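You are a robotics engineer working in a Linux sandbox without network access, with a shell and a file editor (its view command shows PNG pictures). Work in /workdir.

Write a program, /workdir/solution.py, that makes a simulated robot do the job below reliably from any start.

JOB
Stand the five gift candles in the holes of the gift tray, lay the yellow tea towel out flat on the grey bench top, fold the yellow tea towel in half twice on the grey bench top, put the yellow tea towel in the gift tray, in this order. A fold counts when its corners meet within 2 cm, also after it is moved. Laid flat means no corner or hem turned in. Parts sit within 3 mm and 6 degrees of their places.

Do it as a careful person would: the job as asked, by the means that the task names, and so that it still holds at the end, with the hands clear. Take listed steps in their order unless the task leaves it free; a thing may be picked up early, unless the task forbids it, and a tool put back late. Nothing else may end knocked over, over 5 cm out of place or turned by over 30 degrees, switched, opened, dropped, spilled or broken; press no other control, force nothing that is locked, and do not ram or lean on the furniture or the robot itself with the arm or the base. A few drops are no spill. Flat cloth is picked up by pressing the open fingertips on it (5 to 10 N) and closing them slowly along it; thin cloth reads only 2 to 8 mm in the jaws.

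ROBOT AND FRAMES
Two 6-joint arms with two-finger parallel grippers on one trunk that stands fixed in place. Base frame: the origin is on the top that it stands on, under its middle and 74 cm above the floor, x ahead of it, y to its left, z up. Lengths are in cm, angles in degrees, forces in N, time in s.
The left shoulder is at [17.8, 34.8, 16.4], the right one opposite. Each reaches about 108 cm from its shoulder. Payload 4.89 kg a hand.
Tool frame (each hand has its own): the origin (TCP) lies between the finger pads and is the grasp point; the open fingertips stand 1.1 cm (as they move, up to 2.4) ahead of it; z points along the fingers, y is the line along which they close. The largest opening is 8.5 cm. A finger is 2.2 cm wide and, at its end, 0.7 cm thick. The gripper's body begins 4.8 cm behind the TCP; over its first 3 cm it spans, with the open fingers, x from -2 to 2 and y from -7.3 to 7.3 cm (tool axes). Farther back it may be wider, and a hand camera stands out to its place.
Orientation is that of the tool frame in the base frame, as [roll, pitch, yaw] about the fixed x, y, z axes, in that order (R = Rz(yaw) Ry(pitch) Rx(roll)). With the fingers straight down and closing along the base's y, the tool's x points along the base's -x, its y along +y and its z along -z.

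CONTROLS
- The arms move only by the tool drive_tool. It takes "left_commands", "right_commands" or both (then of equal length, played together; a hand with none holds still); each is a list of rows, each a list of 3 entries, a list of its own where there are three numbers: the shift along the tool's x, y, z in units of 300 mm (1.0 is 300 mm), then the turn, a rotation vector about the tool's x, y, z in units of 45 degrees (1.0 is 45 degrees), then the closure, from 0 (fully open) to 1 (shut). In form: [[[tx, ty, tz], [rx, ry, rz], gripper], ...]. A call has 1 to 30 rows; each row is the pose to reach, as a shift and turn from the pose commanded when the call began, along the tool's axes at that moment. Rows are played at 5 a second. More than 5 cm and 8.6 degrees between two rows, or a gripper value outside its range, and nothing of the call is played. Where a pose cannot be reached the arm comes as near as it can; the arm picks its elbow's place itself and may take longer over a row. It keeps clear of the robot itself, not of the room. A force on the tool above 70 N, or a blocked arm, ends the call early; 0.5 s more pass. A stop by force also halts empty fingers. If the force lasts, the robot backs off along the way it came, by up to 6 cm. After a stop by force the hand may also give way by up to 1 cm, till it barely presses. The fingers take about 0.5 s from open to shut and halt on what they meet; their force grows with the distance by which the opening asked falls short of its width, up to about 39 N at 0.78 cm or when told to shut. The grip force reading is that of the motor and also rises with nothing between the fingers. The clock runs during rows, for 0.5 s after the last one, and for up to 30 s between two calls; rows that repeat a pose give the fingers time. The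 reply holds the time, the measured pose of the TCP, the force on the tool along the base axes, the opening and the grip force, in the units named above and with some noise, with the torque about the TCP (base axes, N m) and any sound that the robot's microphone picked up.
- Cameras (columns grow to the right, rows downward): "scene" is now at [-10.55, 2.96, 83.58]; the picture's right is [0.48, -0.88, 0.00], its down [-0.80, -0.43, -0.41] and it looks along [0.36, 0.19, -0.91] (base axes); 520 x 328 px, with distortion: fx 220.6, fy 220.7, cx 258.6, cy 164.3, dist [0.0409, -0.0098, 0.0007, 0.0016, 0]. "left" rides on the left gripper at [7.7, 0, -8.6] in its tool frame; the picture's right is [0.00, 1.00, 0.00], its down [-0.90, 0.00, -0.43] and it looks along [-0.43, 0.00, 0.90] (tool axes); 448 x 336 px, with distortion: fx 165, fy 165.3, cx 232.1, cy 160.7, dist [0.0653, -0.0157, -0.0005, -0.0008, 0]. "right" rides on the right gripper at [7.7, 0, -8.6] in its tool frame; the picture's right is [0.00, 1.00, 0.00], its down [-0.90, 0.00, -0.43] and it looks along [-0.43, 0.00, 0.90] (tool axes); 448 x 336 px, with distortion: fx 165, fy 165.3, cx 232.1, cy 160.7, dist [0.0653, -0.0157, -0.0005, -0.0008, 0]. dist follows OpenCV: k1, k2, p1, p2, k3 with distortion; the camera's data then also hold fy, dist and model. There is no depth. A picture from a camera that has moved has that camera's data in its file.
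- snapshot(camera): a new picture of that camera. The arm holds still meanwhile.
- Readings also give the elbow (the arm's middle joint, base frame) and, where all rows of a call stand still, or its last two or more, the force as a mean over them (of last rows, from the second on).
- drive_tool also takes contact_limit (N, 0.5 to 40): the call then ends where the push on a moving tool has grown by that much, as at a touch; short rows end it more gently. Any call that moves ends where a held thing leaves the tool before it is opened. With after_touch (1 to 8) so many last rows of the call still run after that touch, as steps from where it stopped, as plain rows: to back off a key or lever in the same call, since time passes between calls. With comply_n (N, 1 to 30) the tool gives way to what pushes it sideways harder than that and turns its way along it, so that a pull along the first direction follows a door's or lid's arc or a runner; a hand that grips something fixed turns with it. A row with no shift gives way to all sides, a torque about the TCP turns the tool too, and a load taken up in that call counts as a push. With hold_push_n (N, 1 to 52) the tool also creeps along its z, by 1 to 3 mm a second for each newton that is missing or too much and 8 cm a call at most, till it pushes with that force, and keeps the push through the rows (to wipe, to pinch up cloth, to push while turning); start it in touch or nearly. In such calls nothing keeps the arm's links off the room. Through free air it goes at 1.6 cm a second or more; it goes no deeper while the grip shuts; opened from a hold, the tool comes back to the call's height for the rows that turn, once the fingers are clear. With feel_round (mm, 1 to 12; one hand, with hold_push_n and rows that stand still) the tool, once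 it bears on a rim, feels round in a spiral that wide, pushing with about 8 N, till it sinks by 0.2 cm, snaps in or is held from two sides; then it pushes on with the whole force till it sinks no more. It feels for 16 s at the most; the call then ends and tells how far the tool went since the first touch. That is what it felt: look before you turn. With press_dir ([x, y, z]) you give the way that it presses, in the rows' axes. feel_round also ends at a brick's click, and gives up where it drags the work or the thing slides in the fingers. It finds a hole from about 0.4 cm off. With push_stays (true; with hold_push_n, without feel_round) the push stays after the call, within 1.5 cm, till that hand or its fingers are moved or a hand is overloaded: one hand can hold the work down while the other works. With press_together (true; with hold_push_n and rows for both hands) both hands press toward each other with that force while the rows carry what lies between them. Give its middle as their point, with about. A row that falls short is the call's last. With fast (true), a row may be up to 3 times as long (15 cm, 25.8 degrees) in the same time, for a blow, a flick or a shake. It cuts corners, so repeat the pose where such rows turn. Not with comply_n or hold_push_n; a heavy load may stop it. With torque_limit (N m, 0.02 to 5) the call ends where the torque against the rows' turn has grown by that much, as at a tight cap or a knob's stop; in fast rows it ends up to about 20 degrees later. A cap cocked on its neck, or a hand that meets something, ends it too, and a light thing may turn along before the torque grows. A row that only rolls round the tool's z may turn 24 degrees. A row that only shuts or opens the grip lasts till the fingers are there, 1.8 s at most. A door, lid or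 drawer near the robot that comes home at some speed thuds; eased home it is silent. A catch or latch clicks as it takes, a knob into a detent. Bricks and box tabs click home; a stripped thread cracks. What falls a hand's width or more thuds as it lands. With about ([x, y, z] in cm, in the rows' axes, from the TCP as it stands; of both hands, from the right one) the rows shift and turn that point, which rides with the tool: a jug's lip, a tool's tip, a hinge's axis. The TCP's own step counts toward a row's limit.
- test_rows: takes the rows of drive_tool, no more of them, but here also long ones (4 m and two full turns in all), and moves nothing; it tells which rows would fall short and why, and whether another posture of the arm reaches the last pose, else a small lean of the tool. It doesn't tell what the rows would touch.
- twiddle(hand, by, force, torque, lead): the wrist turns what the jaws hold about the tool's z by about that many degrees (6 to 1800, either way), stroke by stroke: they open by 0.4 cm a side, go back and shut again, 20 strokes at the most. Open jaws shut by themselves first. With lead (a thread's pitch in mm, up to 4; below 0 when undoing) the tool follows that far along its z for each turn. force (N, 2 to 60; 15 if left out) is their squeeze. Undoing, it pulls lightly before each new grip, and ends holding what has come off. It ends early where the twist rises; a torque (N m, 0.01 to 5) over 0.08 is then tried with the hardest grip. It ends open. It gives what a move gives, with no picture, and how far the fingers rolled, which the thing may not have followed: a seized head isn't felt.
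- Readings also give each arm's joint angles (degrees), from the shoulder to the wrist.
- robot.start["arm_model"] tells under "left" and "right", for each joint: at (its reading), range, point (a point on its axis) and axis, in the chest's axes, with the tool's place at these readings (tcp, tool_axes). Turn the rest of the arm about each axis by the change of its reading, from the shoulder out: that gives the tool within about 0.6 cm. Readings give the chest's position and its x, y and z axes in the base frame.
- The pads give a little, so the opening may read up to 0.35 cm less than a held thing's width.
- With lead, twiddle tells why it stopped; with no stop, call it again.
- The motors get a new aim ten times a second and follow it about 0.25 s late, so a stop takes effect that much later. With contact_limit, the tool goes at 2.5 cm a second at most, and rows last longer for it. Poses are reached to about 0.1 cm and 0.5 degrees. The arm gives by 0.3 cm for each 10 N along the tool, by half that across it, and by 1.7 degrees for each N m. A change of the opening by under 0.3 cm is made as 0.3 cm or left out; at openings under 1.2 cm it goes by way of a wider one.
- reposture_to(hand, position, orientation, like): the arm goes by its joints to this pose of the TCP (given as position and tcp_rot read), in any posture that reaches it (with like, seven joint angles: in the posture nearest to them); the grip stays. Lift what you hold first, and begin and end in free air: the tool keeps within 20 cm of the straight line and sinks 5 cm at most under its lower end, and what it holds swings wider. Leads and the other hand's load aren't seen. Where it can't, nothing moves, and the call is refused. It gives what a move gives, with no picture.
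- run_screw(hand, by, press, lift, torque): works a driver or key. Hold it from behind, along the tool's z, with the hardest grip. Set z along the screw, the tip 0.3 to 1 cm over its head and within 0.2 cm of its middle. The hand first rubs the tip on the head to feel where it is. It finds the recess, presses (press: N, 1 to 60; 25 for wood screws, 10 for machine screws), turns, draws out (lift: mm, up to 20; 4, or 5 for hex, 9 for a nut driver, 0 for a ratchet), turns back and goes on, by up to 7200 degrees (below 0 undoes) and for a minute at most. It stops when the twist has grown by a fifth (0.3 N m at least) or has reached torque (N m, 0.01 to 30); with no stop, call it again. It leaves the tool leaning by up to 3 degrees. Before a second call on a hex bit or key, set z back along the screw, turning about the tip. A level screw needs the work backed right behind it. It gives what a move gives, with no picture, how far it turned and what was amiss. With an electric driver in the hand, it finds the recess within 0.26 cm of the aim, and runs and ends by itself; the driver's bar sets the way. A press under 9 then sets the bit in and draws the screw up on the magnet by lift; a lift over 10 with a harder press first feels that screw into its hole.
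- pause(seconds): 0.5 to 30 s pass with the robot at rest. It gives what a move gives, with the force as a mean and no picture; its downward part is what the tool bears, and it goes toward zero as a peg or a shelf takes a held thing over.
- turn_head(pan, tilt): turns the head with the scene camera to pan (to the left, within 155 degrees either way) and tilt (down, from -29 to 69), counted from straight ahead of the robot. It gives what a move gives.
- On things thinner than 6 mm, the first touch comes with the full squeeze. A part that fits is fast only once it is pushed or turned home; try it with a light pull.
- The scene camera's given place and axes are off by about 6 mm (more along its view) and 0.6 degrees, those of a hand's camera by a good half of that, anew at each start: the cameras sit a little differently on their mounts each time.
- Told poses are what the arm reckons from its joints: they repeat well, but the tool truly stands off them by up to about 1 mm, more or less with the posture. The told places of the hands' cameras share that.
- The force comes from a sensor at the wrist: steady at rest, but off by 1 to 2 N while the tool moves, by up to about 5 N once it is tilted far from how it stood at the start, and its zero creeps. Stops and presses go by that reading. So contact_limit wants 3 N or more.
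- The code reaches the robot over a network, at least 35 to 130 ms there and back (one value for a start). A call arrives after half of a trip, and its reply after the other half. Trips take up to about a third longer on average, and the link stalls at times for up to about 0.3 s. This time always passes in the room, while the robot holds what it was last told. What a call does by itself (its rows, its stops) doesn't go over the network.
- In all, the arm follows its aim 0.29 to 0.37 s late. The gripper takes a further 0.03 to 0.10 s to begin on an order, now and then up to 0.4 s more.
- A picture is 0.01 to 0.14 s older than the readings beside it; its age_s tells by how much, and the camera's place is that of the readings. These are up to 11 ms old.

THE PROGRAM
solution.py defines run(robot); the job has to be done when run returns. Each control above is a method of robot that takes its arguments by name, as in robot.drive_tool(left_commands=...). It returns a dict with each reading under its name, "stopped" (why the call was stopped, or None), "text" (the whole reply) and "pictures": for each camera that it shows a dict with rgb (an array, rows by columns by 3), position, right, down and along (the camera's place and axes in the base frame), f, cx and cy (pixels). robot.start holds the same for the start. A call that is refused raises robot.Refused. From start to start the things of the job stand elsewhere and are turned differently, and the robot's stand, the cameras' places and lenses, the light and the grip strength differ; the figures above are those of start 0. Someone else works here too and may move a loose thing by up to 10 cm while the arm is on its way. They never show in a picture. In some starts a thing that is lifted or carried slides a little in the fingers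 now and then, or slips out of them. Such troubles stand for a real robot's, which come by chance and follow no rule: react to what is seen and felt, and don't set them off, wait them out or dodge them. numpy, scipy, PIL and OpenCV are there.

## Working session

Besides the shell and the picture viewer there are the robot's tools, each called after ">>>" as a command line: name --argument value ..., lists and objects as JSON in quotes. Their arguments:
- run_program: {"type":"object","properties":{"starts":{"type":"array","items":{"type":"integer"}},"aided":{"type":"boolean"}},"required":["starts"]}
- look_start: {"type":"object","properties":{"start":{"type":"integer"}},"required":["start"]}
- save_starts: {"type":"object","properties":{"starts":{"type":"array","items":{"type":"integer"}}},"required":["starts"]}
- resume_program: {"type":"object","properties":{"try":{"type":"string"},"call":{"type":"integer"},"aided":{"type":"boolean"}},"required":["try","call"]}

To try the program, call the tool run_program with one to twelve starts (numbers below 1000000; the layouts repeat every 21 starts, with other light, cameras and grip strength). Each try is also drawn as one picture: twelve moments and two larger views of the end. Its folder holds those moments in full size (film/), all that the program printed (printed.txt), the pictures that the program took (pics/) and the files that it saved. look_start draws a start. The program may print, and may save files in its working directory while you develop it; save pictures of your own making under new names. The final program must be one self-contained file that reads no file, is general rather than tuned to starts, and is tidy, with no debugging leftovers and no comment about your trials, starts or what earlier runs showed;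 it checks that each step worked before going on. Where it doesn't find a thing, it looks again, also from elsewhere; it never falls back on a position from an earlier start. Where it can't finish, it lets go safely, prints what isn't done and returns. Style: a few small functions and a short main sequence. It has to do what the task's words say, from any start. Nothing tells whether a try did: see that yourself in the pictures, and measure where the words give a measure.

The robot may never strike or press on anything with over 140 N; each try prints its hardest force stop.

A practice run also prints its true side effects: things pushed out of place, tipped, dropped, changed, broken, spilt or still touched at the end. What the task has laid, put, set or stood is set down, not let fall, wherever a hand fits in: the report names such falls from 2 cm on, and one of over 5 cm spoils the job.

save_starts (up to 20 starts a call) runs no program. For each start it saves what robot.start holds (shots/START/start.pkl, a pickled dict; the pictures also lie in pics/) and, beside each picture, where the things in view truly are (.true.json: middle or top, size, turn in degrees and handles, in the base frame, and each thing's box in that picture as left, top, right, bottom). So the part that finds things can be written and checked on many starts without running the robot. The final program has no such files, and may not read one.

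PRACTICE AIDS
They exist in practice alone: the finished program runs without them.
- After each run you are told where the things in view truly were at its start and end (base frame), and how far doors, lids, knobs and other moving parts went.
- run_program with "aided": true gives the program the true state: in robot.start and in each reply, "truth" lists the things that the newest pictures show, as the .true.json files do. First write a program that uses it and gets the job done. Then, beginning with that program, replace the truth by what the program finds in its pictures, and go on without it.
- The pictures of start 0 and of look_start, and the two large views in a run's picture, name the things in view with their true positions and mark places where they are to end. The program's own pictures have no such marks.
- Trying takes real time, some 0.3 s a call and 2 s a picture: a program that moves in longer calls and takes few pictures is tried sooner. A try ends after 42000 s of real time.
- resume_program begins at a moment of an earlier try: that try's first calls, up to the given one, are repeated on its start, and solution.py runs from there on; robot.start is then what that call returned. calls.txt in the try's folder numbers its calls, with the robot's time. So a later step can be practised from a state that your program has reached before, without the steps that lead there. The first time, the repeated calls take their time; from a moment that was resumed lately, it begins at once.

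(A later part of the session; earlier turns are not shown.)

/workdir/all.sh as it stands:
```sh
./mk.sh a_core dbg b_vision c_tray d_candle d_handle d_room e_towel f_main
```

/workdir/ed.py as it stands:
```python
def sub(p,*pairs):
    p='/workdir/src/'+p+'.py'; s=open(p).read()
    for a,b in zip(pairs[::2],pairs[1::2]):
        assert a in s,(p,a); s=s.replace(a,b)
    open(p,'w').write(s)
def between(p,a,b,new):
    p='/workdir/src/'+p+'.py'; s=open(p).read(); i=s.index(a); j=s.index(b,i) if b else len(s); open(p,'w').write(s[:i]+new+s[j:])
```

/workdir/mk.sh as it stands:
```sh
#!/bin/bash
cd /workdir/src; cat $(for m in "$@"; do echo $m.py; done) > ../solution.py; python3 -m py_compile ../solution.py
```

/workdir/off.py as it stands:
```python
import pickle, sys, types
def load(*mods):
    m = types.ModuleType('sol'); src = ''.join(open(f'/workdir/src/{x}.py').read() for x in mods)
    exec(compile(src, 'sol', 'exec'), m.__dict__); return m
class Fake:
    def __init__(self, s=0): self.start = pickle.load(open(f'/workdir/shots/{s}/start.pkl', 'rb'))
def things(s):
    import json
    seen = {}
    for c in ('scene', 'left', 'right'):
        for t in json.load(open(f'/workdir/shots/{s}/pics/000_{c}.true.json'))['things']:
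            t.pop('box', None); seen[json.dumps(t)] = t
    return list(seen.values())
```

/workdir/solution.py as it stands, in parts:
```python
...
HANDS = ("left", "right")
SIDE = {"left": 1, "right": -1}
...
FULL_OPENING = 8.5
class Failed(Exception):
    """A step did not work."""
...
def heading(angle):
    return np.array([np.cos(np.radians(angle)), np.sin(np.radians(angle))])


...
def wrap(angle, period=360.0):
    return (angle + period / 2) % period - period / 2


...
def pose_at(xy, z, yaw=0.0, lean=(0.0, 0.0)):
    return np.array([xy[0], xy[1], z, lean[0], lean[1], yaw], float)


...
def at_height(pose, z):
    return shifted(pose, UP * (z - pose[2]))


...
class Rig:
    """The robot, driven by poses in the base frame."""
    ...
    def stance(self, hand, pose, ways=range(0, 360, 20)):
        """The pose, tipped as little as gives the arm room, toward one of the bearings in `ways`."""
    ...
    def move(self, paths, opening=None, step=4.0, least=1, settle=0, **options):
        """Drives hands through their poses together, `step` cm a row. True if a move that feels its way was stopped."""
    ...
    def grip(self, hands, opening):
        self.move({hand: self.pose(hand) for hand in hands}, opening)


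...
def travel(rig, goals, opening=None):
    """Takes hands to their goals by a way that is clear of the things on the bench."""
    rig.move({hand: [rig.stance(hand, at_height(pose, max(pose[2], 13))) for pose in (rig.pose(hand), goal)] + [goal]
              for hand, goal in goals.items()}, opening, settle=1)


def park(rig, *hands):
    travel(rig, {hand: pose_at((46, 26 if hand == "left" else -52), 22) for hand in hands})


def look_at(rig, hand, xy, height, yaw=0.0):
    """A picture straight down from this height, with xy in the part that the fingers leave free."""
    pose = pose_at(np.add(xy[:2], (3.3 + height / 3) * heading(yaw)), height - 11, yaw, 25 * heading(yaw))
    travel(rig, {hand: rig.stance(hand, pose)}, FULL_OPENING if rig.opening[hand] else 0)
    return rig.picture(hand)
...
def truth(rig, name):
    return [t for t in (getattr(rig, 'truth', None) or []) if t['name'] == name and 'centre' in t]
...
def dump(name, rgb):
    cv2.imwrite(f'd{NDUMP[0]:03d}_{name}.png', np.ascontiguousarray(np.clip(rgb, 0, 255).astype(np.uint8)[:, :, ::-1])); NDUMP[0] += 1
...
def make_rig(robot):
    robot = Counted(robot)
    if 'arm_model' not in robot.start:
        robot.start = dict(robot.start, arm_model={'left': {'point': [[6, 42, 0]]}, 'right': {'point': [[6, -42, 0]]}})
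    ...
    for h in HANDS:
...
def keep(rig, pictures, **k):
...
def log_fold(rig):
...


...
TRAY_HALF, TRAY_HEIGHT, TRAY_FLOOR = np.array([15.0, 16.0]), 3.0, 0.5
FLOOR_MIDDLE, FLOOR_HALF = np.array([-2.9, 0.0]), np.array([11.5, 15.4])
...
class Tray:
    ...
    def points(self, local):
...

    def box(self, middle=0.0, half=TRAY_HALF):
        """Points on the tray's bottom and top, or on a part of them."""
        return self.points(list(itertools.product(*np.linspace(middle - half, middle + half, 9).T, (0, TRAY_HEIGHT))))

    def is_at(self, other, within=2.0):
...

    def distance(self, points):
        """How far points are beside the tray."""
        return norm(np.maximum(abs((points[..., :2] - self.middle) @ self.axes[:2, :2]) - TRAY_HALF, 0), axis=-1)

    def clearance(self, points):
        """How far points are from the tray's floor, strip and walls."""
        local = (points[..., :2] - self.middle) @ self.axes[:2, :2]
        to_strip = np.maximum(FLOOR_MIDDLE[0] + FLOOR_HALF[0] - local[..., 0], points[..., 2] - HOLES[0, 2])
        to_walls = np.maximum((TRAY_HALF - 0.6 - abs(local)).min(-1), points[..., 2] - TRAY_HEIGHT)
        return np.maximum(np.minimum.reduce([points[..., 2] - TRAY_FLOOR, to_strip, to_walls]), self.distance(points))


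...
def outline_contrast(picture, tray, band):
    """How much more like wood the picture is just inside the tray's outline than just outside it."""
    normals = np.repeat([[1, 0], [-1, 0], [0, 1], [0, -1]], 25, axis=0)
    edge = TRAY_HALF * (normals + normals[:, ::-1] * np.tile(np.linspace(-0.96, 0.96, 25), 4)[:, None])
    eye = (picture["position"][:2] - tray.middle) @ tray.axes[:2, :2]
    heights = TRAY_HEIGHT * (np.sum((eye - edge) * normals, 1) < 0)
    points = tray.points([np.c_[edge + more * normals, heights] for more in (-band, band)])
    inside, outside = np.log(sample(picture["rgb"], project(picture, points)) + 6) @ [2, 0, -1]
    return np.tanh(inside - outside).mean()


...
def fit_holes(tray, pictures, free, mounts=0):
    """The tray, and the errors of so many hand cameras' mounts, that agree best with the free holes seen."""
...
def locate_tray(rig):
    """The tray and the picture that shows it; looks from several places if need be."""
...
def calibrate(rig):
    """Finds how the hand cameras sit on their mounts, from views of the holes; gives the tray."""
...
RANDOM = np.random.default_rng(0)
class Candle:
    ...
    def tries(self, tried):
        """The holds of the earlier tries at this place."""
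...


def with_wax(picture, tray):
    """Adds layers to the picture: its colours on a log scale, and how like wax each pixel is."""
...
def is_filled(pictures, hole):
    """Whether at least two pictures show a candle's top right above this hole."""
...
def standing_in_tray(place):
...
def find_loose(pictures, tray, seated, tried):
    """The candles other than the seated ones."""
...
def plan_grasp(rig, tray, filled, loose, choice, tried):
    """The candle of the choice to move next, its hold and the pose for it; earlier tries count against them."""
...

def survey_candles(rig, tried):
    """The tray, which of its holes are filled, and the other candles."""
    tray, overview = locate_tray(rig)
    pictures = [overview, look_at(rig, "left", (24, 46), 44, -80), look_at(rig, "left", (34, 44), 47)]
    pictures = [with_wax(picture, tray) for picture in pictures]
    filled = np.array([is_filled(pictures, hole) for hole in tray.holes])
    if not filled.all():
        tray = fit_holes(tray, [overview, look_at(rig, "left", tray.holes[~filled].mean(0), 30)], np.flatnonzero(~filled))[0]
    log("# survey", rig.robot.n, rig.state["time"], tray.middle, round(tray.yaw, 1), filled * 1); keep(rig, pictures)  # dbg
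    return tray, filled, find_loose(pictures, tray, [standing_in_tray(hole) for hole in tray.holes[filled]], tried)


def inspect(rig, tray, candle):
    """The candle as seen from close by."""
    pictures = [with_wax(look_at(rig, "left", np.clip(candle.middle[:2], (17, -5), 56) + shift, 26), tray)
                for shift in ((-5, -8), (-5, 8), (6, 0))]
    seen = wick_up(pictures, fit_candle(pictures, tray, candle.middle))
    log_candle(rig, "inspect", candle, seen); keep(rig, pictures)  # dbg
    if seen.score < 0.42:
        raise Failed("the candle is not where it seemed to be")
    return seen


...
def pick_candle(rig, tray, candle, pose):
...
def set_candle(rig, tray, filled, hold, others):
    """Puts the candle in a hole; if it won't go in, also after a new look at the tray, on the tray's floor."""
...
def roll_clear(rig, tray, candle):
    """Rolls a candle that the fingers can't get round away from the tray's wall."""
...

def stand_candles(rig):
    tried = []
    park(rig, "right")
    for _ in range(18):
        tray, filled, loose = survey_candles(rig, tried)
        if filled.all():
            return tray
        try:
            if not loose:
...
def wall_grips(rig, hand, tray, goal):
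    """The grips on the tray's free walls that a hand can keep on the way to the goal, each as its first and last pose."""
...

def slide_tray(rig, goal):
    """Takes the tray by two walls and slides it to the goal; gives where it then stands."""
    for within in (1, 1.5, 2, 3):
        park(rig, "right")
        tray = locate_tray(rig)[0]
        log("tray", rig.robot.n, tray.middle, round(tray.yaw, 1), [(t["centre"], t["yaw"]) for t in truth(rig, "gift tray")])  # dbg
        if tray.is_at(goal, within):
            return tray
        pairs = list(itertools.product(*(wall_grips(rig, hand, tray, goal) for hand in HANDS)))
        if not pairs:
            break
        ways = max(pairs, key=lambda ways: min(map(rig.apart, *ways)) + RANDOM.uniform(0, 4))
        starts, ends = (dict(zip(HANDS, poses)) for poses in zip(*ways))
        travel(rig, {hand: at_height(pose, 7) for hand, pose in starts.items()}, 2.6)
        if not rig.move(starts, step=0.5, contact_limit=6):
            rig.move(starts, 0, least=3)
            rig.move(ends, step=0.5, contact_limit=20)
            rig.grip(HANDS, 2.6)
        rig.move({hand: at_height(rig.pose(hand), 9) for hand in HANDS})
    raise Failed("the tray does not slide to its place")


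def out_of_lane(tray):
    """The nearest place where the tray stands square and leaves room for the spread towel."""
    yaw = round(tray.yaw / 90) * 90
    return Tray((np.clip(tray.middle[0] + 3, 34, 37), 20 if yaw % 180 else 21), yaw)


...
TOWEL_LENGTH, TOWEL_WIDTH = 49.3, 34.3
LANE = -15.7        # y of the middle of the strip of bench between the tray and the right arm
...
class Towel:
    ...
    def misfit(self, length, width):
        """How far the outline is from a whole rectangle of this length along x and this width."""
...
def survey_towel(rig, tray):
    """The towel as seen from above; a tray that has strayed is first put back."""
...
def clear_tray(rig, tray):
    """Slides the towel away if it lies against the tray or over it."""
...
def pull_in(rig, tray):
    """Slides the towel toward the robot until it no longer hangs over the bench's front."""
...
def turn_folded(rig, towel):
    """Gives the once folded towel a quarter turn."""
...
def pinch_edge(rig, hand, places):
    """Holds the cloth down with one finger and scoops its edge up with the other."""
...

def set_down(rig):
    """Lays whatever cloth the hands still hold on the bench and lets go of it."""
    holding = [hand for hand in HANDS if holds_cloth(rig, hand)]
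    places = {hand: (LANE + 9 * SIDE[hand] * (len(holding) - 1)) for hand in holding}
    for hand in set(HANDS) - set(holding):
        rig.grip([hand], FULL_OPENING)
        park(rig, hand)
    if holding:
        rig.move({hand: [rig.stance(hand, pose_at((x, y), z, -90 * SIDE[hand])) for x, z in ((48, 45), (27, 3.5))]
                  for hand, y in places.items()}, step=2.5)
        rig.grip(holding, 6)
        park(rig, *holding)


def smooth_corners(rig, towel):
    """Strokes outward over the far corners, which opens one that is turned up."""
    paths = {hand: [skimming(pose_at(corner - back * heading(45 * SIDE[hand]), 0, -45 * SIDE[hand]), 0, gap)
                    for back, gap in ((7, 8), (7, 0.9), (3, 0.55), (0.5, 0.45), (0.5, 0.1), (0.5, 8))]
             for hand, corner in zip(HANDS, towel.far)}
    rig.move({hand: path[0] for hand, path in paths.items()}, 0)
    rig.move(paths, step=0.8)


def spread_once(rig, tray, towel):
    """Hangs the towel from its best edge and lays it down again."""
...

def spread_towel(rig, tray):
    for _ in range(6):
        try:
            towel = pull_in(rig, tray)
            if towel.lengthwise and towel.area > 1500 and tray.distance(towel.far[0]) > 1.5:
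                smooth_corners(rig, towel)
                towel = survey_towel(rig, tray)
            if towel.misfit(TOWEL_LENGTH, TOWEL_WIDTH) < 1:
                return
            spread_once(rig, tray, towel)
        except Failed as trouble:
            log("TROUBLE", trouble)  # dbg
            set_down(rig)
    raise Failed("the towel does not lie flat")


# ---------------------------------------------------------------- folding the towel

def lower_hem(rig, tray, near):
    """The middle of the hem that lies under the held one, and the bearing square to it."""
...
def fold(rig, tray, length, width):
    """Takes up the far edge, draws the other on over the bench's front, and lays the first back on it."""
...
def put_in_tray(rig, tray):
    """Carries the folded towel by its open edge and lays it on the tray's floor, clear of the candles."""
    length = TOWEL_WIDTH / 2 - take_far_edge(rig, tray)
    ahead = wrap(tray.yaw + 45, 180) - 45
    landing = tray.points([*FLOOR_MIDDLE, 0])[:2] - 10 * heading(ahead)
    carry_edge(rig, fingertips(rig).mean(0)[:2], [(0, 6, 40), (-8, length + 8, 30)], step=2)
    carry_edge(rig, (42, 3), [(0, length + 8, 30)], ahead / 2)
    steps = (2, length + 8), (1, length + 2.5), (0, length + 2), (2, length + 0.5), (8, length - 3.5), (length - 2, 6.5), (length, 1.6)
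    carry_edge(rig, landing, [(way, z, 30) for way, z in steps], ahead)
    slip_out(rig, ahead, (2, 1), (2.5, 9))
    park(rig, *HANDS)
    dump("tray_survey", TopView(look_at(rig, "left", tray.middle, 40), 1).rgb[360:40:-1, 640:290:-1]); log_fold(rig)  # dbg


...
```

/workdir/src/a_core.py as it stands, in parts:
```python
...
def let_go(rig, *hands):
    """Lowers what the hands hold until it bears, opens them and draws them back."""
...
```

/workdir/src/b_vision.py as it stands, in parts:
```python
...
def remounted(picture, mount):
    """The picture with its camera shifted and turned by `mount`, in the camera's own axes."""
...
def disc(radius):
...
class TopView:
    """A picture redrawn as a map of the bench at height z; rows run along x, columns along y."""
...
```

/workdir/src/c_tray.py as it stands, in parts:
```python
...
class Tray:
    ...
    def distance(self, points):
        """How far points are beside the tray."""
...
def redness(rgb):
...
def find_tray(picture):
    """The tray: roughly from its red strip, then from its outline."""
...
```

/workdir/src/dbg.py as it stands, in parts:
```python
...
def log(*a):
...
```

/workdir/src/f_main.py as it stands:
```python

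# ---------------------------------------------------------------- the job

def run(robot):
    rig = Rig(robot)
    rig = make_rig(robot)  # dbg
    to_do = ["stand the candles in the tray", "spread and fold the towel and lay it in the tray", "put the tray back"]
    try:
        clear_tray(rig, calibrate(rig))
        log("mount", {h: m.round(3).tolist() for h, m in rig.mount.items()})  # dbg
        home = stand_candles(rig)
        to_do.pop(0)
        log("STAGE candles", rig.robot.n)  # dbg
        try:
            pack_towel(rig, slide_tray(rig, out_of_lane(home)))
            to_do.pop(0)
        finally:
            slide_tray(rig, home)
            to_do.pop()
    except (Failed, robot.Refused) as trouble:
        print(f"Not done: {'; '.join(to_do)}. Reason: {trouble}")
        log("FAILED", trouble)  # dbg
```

```bash
cd /workdir && cat > /tmp/t1.py <<'EOF'
import sys; sys.path.insert(0,'/workdir')
from surv import *
import cv2
from scipy import ndimage
m=off.load('a_core','dbg','b_vision','c_tray','d_candle','e_towel'); m.log=lambda *a:None
np.set_printoptions(precision=1,suppress=True,linewidth=200)
for r in sorted(glob.glob('runs/03[6-9]*')+glob.glob('runs/043*')):
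    if not glob.glob(r+'/d*tray_survey.png'): continue
    L=open(r+'/log.txt').read(); mt=eval(re.search(r'^mount (.*)',L,re.M)[1])['left']
    n=re.findall(r'^STAGE fold (\d+) (.*)',L,re.M)
    if not n: continue
    fs=sorted(glob.glob(r+'/pics/*left.png'),key=lambda f:int(f.split('/')[-1].split('_')[0]))
    for f in fs[-3:] if '037' in r or '036' in r else fs[-1:]:
        p=m.remounted(cam.load(f),np.array(mt,float))
        try: tray=m.find_tray(p)
        except m.Failed: print(f,'no tray'); continue
        view=m.TopView(p,1.2)
        y=ndimage.binary_opening(m.redness(view.rgb)<-0.4,m.disc(1))&(tray.distance(view.xy)<6)
        xy=(view.xy[y]-tray.middle)@tray.axes[:2,:2]-m.FLOOR_MIDDLE
        print(f[5:],round(p['position'][2]),round(tray.yaw),np.sort(cv2.minAreaRect(np.float32(xy))[1]),xy.min(0),xy.max(0),y.sum()/25,n[-1][1][:30])
EOF
python3 /tmp/t1.py
```

```text
036_start46/pics/403_left.png 44 99 [17.6 26.4] [ -9.  -12.9] [ 8.6 13.8] 306.08 [1.4 1.5 1.7 1.7 2.9 3. ] 3.9 
036_start46/pics/410_left.png 44 100 [17.8 26.4] [ -9.3 -12.9] [ 8.6 13.8] 324.12 [1.4 1.5 1.7 1.7 2.9 3. ] 3.9 
036_start46/pics/418_left.png 44 100 [17.6 26.4] [ -9.  -12.8] [ 8.7 13.9] 307.2 [1.4 1.5 1.7 1.7 2.9 3. ] 3.9 
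036_start58/pics/765_left.png 40 91 [17.5 26.2] [ -8.9 -12.5] [ 8.7 14. ] 313.92 [0.3 1.8 1.9 1.9 2.1 3.4] 3.5 
036_start58/pics/768_left.png 44 91 [17.5 26.2] [ -8.9 -12.5] [ 8.7 14. ] 309.64 [0.3 1.8 1.9 1.9 2.1 3.4] 3.5 
036_start58/pics/775_left.png 44 80 [17.5 26.4] [ -9.  -12.5] [ 8.6 14.2] 301.24 [0.3 1.8 1.9 1.9 2.1 3.4] 3.5 
037_start13/pics/300_left.png 40 90 [17.4 25.3] [ -8.9 -12.2] [ 8.5 13.2] 319.08 [0.8 1.6 1.8 2.  2.  2. ] 3.7 
037_start13/pics/303_left.png 44 90 [17.4 24.9] [ -8.8 -12.2] [ 8.6 13. ] 319.0 [0.8 1.6 1.8 2.  2.  2. ] 3.7 
037_start13/pics/313_left.png 44 107 [17.6 25. ] [ -9.  -12.4] [ 8.7 13. ] 322.6 [0.8 1.6 1.8 2.  2.  2. ] 3.7 
037_start43/pics/288_left.png 40 -90 [20.  26.8] [-12.3 -14.1] [ 7.8 12.7] 335.16 [0.8 1.3 1.8] 4.4 [37.5, 24.9,
037_start43/pics/291_left.png 45 -90 [20.  26.4] [-12.2 -13.8] [ 7.8 12.6] 335.16 [0.8 1.3 1.8] 4.4 [37.5, 24.9,
037_start43/pics/301_left.png 45 -86 [20.2 26.6] [-12.3 -13.9] [ 7.9 12.7] 327.24 [0.8 1.3 1.8] 4.4 [37.5, 24.9,
037_start44/pics/278_left.png 40 -90 [17.4 25.1] [-10.5 -13.4] [ 6.9 11.8] 311.0 [1.  1.1 1.5 1.7 1.8 2.2] 4.9 
037_start44/pics/281_left.png 44 -90 [17.4 24.9] [-10.5 -13.2] [ 7.  11.9] 313.36 [1.  1.1 1.5 1.7 1.8 2.2] 4.9 
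037_start44/pics/291_left.png 44 -104 [17.9 24.9] [-11.7 -13. ] [ 6.2 12. ] 317.04 [1.  1.1 1.5 1.7 1.8 2.2] 4.9 
037_start46/pics/252_left.png 40 90 [17.7 24.8] [ -9.4 -11.9] [ 8.3 12.9] 317.8 [1.  1.5 1.6 2.  2.  2.2] 4.5 
037_start46/pics/255_left.png 44 90 [17.8 24.8] [ -9.5 -11.9] [ 8.3 12.9] 321.44 [1.  1.5 1.6 2.  2.  2.2] 4.5 
037_start46/pics/265_left.png 44 107 [17.9 25. ] [ -9.5 -12. ] [ 8.4 13. ] 318.64 [1.  1.5 1.6 2.  2.  2.2] 4.5 
037_start48/pics/250_left.png 40 90 [19.7 26.8] [ -9.6 -13.9] [10.2 12.9] 337.72 [1.2 9.3] 5.3 [39.8, 17.9, 1.4
037_start48/pics/253_left.png 44 90 [19.8 26.6] [ -9.7 -13.9] [10.1 12.7] 338.72 [1.2 9.3] 5.3 [39.8, 17.9, 1.4
037_start48/pics/263_left.png 44 95 [19.5 26.5] [ -9.9 -13.9] [ 9.8 12.7] 335.36 [1.2 9.3] 5.3 [39.8, 17.9, 1.4
037_start50/pics/264_left.png 40 0 [18.6 25. ] [-10.4 -12.7] [ 8.2 12.3] 329.2 [1.  1.3 1.4 1.8 2.6 2.8] 3.6 
037_start50/pics/267_left.png 44 0 [18.4 24.8] [-10.2 -12.6] [ 8.2 12.4] 324.08 [1.  1.3 1.4 1.8 2.6 2.8] 3.6 
037_start50/pics/276_left.png 44 13 [18.7 24.9] [-10.4 -12.7] [ 8.3 12.4] 329.28 [1.  1.3 1.4 1.8 2.6 2.8] 3.6 
037_start7/pics/382_left.png 44 90 [19.  24.8] [-11.7 -12. ] [ 7.9 13.4] 337.0 [1.  2.3 2.4 2.8 3.3 3.4] 2.6 
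037_start7/pics/392_left.png 44 101 [18.9 24.8] [-11.6 -12.1] [ 8.1 13.3] 330.84 [1.  2.3 2.4 2.8 3.3 3.4] 2.6 
037_start7/pics/401_left.png 44 129 [19.  24.5] [-11.5 -12.2] [ 8.1 13.5] 319.24 [1.  2.3 2.4 2.8 3.3 3.4] 2.6 
038_start13/pics/374_left.png 40 90 [16.7 25. ] [-10.7 -12.3] [ 6.1 12.8] 309.32 [0.2 0.5 0.7 1.  1.1 1.1] 2.0 
039_start48/pics/269_left.png 40 90 [17.6 25.4] [-10.5 -12.8] [ 7.2 12.6] 327.16 [0.4 0.5 0.6 0.7 0.8 1. ] 2.2 
043_start31/pics/428_left.png 40 0 [16.6 25. ] [ -8.7 -12.4] [ 7.9 12.6] 292.48 [0.2 0.6 0.6 0.8 0.9 1.2] 2.2 
```

```bash
cd /workdir && cat > /tmp/p2.py <<'EOF'
from ed import *
sub('c_tray','''    def box(self''','''    def local(self, points):
        return (points[..., :2] - self.middle) @ self.axes[:2, :2]

    def box(self''',
'abs((points[..., :2] - self.middle) @ self.axes[:2, :2]) - TRAY_HALF','abs(self.local(points)) - TRAY_HALF',
'local = (points[..., :2] - self.middle) @ self.axes[:2, :2]','local = self.local(points)',
'eye = (picture["position"][:2] - tray.middle) @ tray.axes[:2, :2]','eye = tray.local(picture["position"])')
between('e_towel','def spread_towel','\n\n# ---------------------------------------------------------------- folding','''def spread_towel(rig, tray):
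    for within in np.linspace(0.7, 1.6, 20).clip(1):
        try:
            towel = pull_in(rig, tray)
            if towel.lengthwise and towel.area > 1500 and tray.distance(towel.far[0]) > 1.5:
                smooth_corners(rig, towel)
                towel = survey_towel(rig, tray)
            if towel.misfit(TOWEL_LENGTH, TOWEL_WIDTH) < within:
                return
            spread_once(rig, tray, towel)
        except Failed as trouble:
            print("Spreading the towel anew:", trouble)
            log("TROUBLE", trouble)  # dbg
            set_down(rig)
    raise Failed("the towel does not lie flat")
''')
between('e_towel','def set_down','def smooth_corners','''def set_down(rig):
    """Lays whatever cloth the hands still hold on the bench and lets go of it."""
    holding = list(filter(rig.holds, HANDS))
    places = {hand: (LANE + 9 * SIDE[hand] * (len(holding) - 1)) for hand in holding}
    try:
        for hand in set(HANDS) - set(holding):
            rig.grip([hand], FULL_OPENING)
            park(rig, hand)
        if holding:
            rig.move({hand: [rig.stance(hand, pose_at((x, y), z, -90 * SIDE[hand])) for x, z in ((48, 45), (27, 3.5))]
                      for hand, y in places.items()}, step=2.5)
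            rig.grip(holding, 6)
            park(rig, *holding)
    except Failed:
        let_go(rig, *HANDS)


''')
between('e_towel','    park(rig, *HANDS)\n    dump("tray_survey"',None,'''

def cloth_on_tray(rig):
    """The tray, and the points of the towel's yellow stripes on it, counted from the middle of its floor."""
    park(rig, *HANDS)
    tray, picture = locate_tray(rig)
    view = TopView(picture, 1.2)
    yellow = ndimage.binary_opening(redness(view.rgb) < -0.4, disc(1)) & (tray.distance(view.xy) < 1)
    dump("tray_survey", view.rgb[360:40:-1, 640:290:-1]); log_fold(rig)  # dbg
    return tray, tray.local(view.xy[yellow]) - FLOOR_MIDDLE


def check_packed(rig):
    cloth = cloth_on_tray(rig)[1]
    if not len(cloth) or (abs(cloth) > FLOOR_HALF + 0.8).any():
        raise Failed("the towel is not on the tray's floor")
    excess = np.sort(cv2.minAreaRect(np.float32(cloth))[1]) - (TOWEL_WIDTH / 2, TOWEL_LENGTH / 2)
    log("excess", excess, cloth.min(0), cloth.max(0))  # dbg
    if excess.max() > 1.4 or excess.min() < -2.5:
        raise Failed("the towel has lost its fold")


def lift_out(rig):
    """Pinches the towel up if it lies in the tray, and lays it on the bench."""
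    tray, cloth = cloth_on_tray(rig)
    inner = cloth[(abs(cloth) < FLOOR_HALF - 7).all(1)]
    if len(inner) > 10 * TopView.SCALE ** 2:
        pose = rig.stance("left", pose_at(tray.points([*(FLOOR_MIDDLE + inner.mean(0)), 0]), 3, wrap(tray.yaw + 45, 180) - 45))
        pinch_edge(rig, "left", [(pose, 6 * heading(pose[5] + 90))] * 5)
        rig.move({"left": rig.stance("left", at_height(pose, 52))}, step=2.5)
        set_down(rig)


def pack_towel(rig, tray):
    for attempt in range(4):
        try:
            if attempt:
                lift_out(rig)
            spread_towel(rig, tray)
            log("STAGE flat", rig.robot.n)  # dbg
            turn_folded(rig, fold(rig, tray, TOWEL_LENGTH, TOWEL_WIDTH))
            fold(rig, tray, TOWEL_WIDTH, TOWEL_LENGTH / 2)
            put_in_tray(rig, tray)
            return check_packed(rig)
        except Failed as trouble:
            print("Starting over with the towel:", trouble)
            log("TROUBLE", trouble)  # dbg
            set_down(rig)
    raise Failed("the folded towel is not in the tray")
''')
between('d_handle','def survey_candles','def inspect','''def survey_holes(rig):
    """The tray, which of its holes are filled, and the pictures that show it."""
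    tray, overview = locate_tray(rig)
    pictures = [overview, look_at(rig, "left", (24, 46), 44, -80), look_at(rig, "left", (34, 44), 47)]
    pictures = [with_wax(picture, tray) for picture in pictures]
    return tray, np.array([is_filled(pictures, hole) for hole in tray.holes]), pictures


def survey_candles(rig, tried):
    """The tray, which of its holes are filled, and the other candles."""
    tray, filled, pictures = survey_holes(rig)
    if not filled.all():
        close = look_at(rig, "left", tray.holes[~filled].mean(0), 30)
        tray = fit_holes(tray, [pictures[0], close], np.flatnonzero(~filled))[0]
    log("# survey", rig.robot.n, rig.state["time"], tray.middle, round(tray.yaw, 1), filled * 1); keep(rig, pictures)  # dbg
    return tray, filled, find_loose(pictures, tray, [standing_in_tray(hole) for hole in tray.holes[filled]], tried)


''')
between('d_handle','def stand_candles',None,'''def move_a_candle(rig, tray, filled, loose, tried):
    candle = plan_grasp(rig, tray, filled, loose, loose, tried)[0]
    tried.append((candle.middle, None))
    loose.remove(candle)
    candle = inspect(rig, tray, candle)
    _, hold, pose = plan_grasp(rig, tray, filled, loose, [candle], tried)
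    log("  hold", hold, candle.middle, pose)  # dbg
    if hold:
        tried[-1] = candle.middle, hold
        pick_candle(rig, tray, candle, pose)
        set_candle(rig, tray, filled, hold, loose)
    elif len(candle.tries(tried)) > 1:
        roll_clear(rig, tray, candle)


def stand_candles(rig):
    """Fills the tray's holes; gives the tray."""
    tried = []
    park(rig, "right")
    for _ in range(24):
        try:
            tray, filled, loose = survey_candles(rig, tried)
            if filled.all():
                return tray
            if loose:
                move_a_candle(rig, tray, filled, loose, tried)
        except Failed as trouble:
            print("Looking at the candles anew:", trouble)
            log("TROUBLE", trouble)  # dbg
            let_go(rig, "left")
    raise Failed("not all candles stand in their holes")
''')
between('d_room','def slide_tray','def out_of_lane','''def push_tray(rig, tray, goal):
    """Takes the tray by two walls and slides it."""
    pairs = list(itertools.product(*(wall_grips(rig, hand, tray, goal) for hand in HANDS)))
    if not pairs:
        raise Failed("the tray's walls are out of reach")
    ways = max(pairs, key=lambda ways: min(map(rig.apart, *ways)) + RANDOM.uniform(0, 4))
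    starts, ends = (dict(zip(HANDS, poses)) for poses in zip(*ways))
    travel(rig, {hand: at_height(pose, 7) for hand, pose in starts.items()}, 2.6)
    if not rig.move(starts, step=0.5, contact_limit=6):
        rig.move(starts, 0, least=3)
        rig.move(ends, step=0.5, contact_limit=20)
        rig.grip(HANDS, 2.6)
    rig.move({hand: at_height(rig.pose(hand), 9) for hand in HANDS})


def slide_tray(rig, goal):
    """Brings the tray to the goal; gives where it then stands."""
    for within in (1, 1.5, 2, 3):
        try:
            park(rig, "right")
            tray = locate_tray(rig)[0]
            log("tray", rig.robot.n, tray.middle, round(tray.yaw, 1), [(t["centre"], t["yaw"]) for t in truth(rig, "gift tray")])  # dbg
            if tray.is_at(goal, within):
                return tray
            push_tray(rig, tray, goal)
        except Failed as trouble:
            print("Taking the tray anew:", trouble)
            log("TROUBLE", trouble)  # dbg
            let_go(rig, *HANDS)
    raise Failed("the tray does not slide to its place")


''')
open('src/f_main.py','w').write('''

# ---------------------------------------------------------------- the job

def run(robot):
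    rig = Rig(robot)
    rig = make_rig(robot)  # dbg
    to_do = ["stand the candles in the tray", "spread and fold the towel and lay it in the tray"]
    try:
        clear_tray(rig, calibrate(rig))
        log("mount", {h: m.round(3).tolist() for h, m in rig.mount.items()})  # dbg
        home = stand_candles(rig)
        to_do = [to_do[1], "put the tray back"]
        log("STAGE candles", rig.robot.n)  # dbg
        try:
            pack_towel(rig, slide_tray(rig, out_of_lane(home)))
            to_do.pop(0)
        finally:
            slide_tray(rig, home)
            to_do.pop()
        if not survey_holes(rig)[1].all():
            print("Not done: a candle seems no longer to stand in its hole.")
    except (Failed, robot.Refused) as trouble:
        let_go(rig, *HANDS)
        print(f"Not done: {'; '.join(to_do) or 'the last check'}. Reason: {trouble}")
        log("FAILED", trouble)  # dbg
''')
EOF
PYTHONPATH=/workdir python3 /tmp/p2.py && sh all.sh && python3 -m pyflakes solution.py 2>&1 | head; cat dry.py | head -40
```

```text
python3.13: No module named pyflakes
"""Kinematic dry run of towel moves with canned vision."""
import sys, os; sys.path.insert(0,'/workdir'); sys.path.insert(0,'/workdir/src')
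import off, cam, numpy as np
from scipy.spatial.transform import Rotation as R
class Kin(off.Fake):
    class Refused(Exception): pass
    def __init__(s, n=4):
        super().__init__(n); s.st = dict(s.start, stopped=None, text='time')
    def drive_tool(s, **k):
        for h in ('left','right'):
            rows = k.get(h+'_commands')
            if not rows: continue
            A = R.from_euler('xyz', s.st[h+'_tcp_rot'], degrees=True); pt, pr = np.zeros(3), R.identity()
            assert len(rows) <= 30
            for t, r, g in rows:
                t, r = np.array(t)*30, R.from_rotvec(np.array(r)*45, degrees=True)
                assert np.linalg.norm(t-pt) <= 5 and np.degrees((pr.inv()*r).magnitude()) <= 8.6
                pt, pr = t, r
            s.st = dict(s.st, **{h+'_position': s.st[h+'_position']+A.apply(t), h+'_tcp_rot': (A*r).as_euler('xyz', degrees=True), h+'_width': max(0.2, 8.5*(1-g))})
            n = len(rows)
        s.st['time'] = round(s.st['time'] + n/5 + 0.8, 1)
        return s.st
    def pause(s, seconds): return s.st
    def snapshot(s, camera): return dict(s.st, pictures={camera: cam.load('/workdir/runs/018_start4/pics/118_right.png')})
```

```bash
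cd /workdir && cat > names.py <<'EOF'
import ast,builtins,sys,symtable
src=open('solution.py').read(); top=symtable.symtable(src,'s','exec')
defined={s.get_name() for s in top.get_symbols() if s.is_assigned() or s.is_imported() or s.is_namespace()}
used=set()
def walk(t):
    for s in t.get_symbols():
        if s.is_referenced() and (s.is_global() or t is top): used.add(s.get_name())
    for c in t.get_children(): walk(c)
walk(top)
print('undefined',used-defined-set(dir(builtins))); print('unused',defined-used-{'run'})
EOF
sh all.sh && python3 names.py
```

```text
undefined set()
unused {'CAMERA_ON_TOOL'}
```

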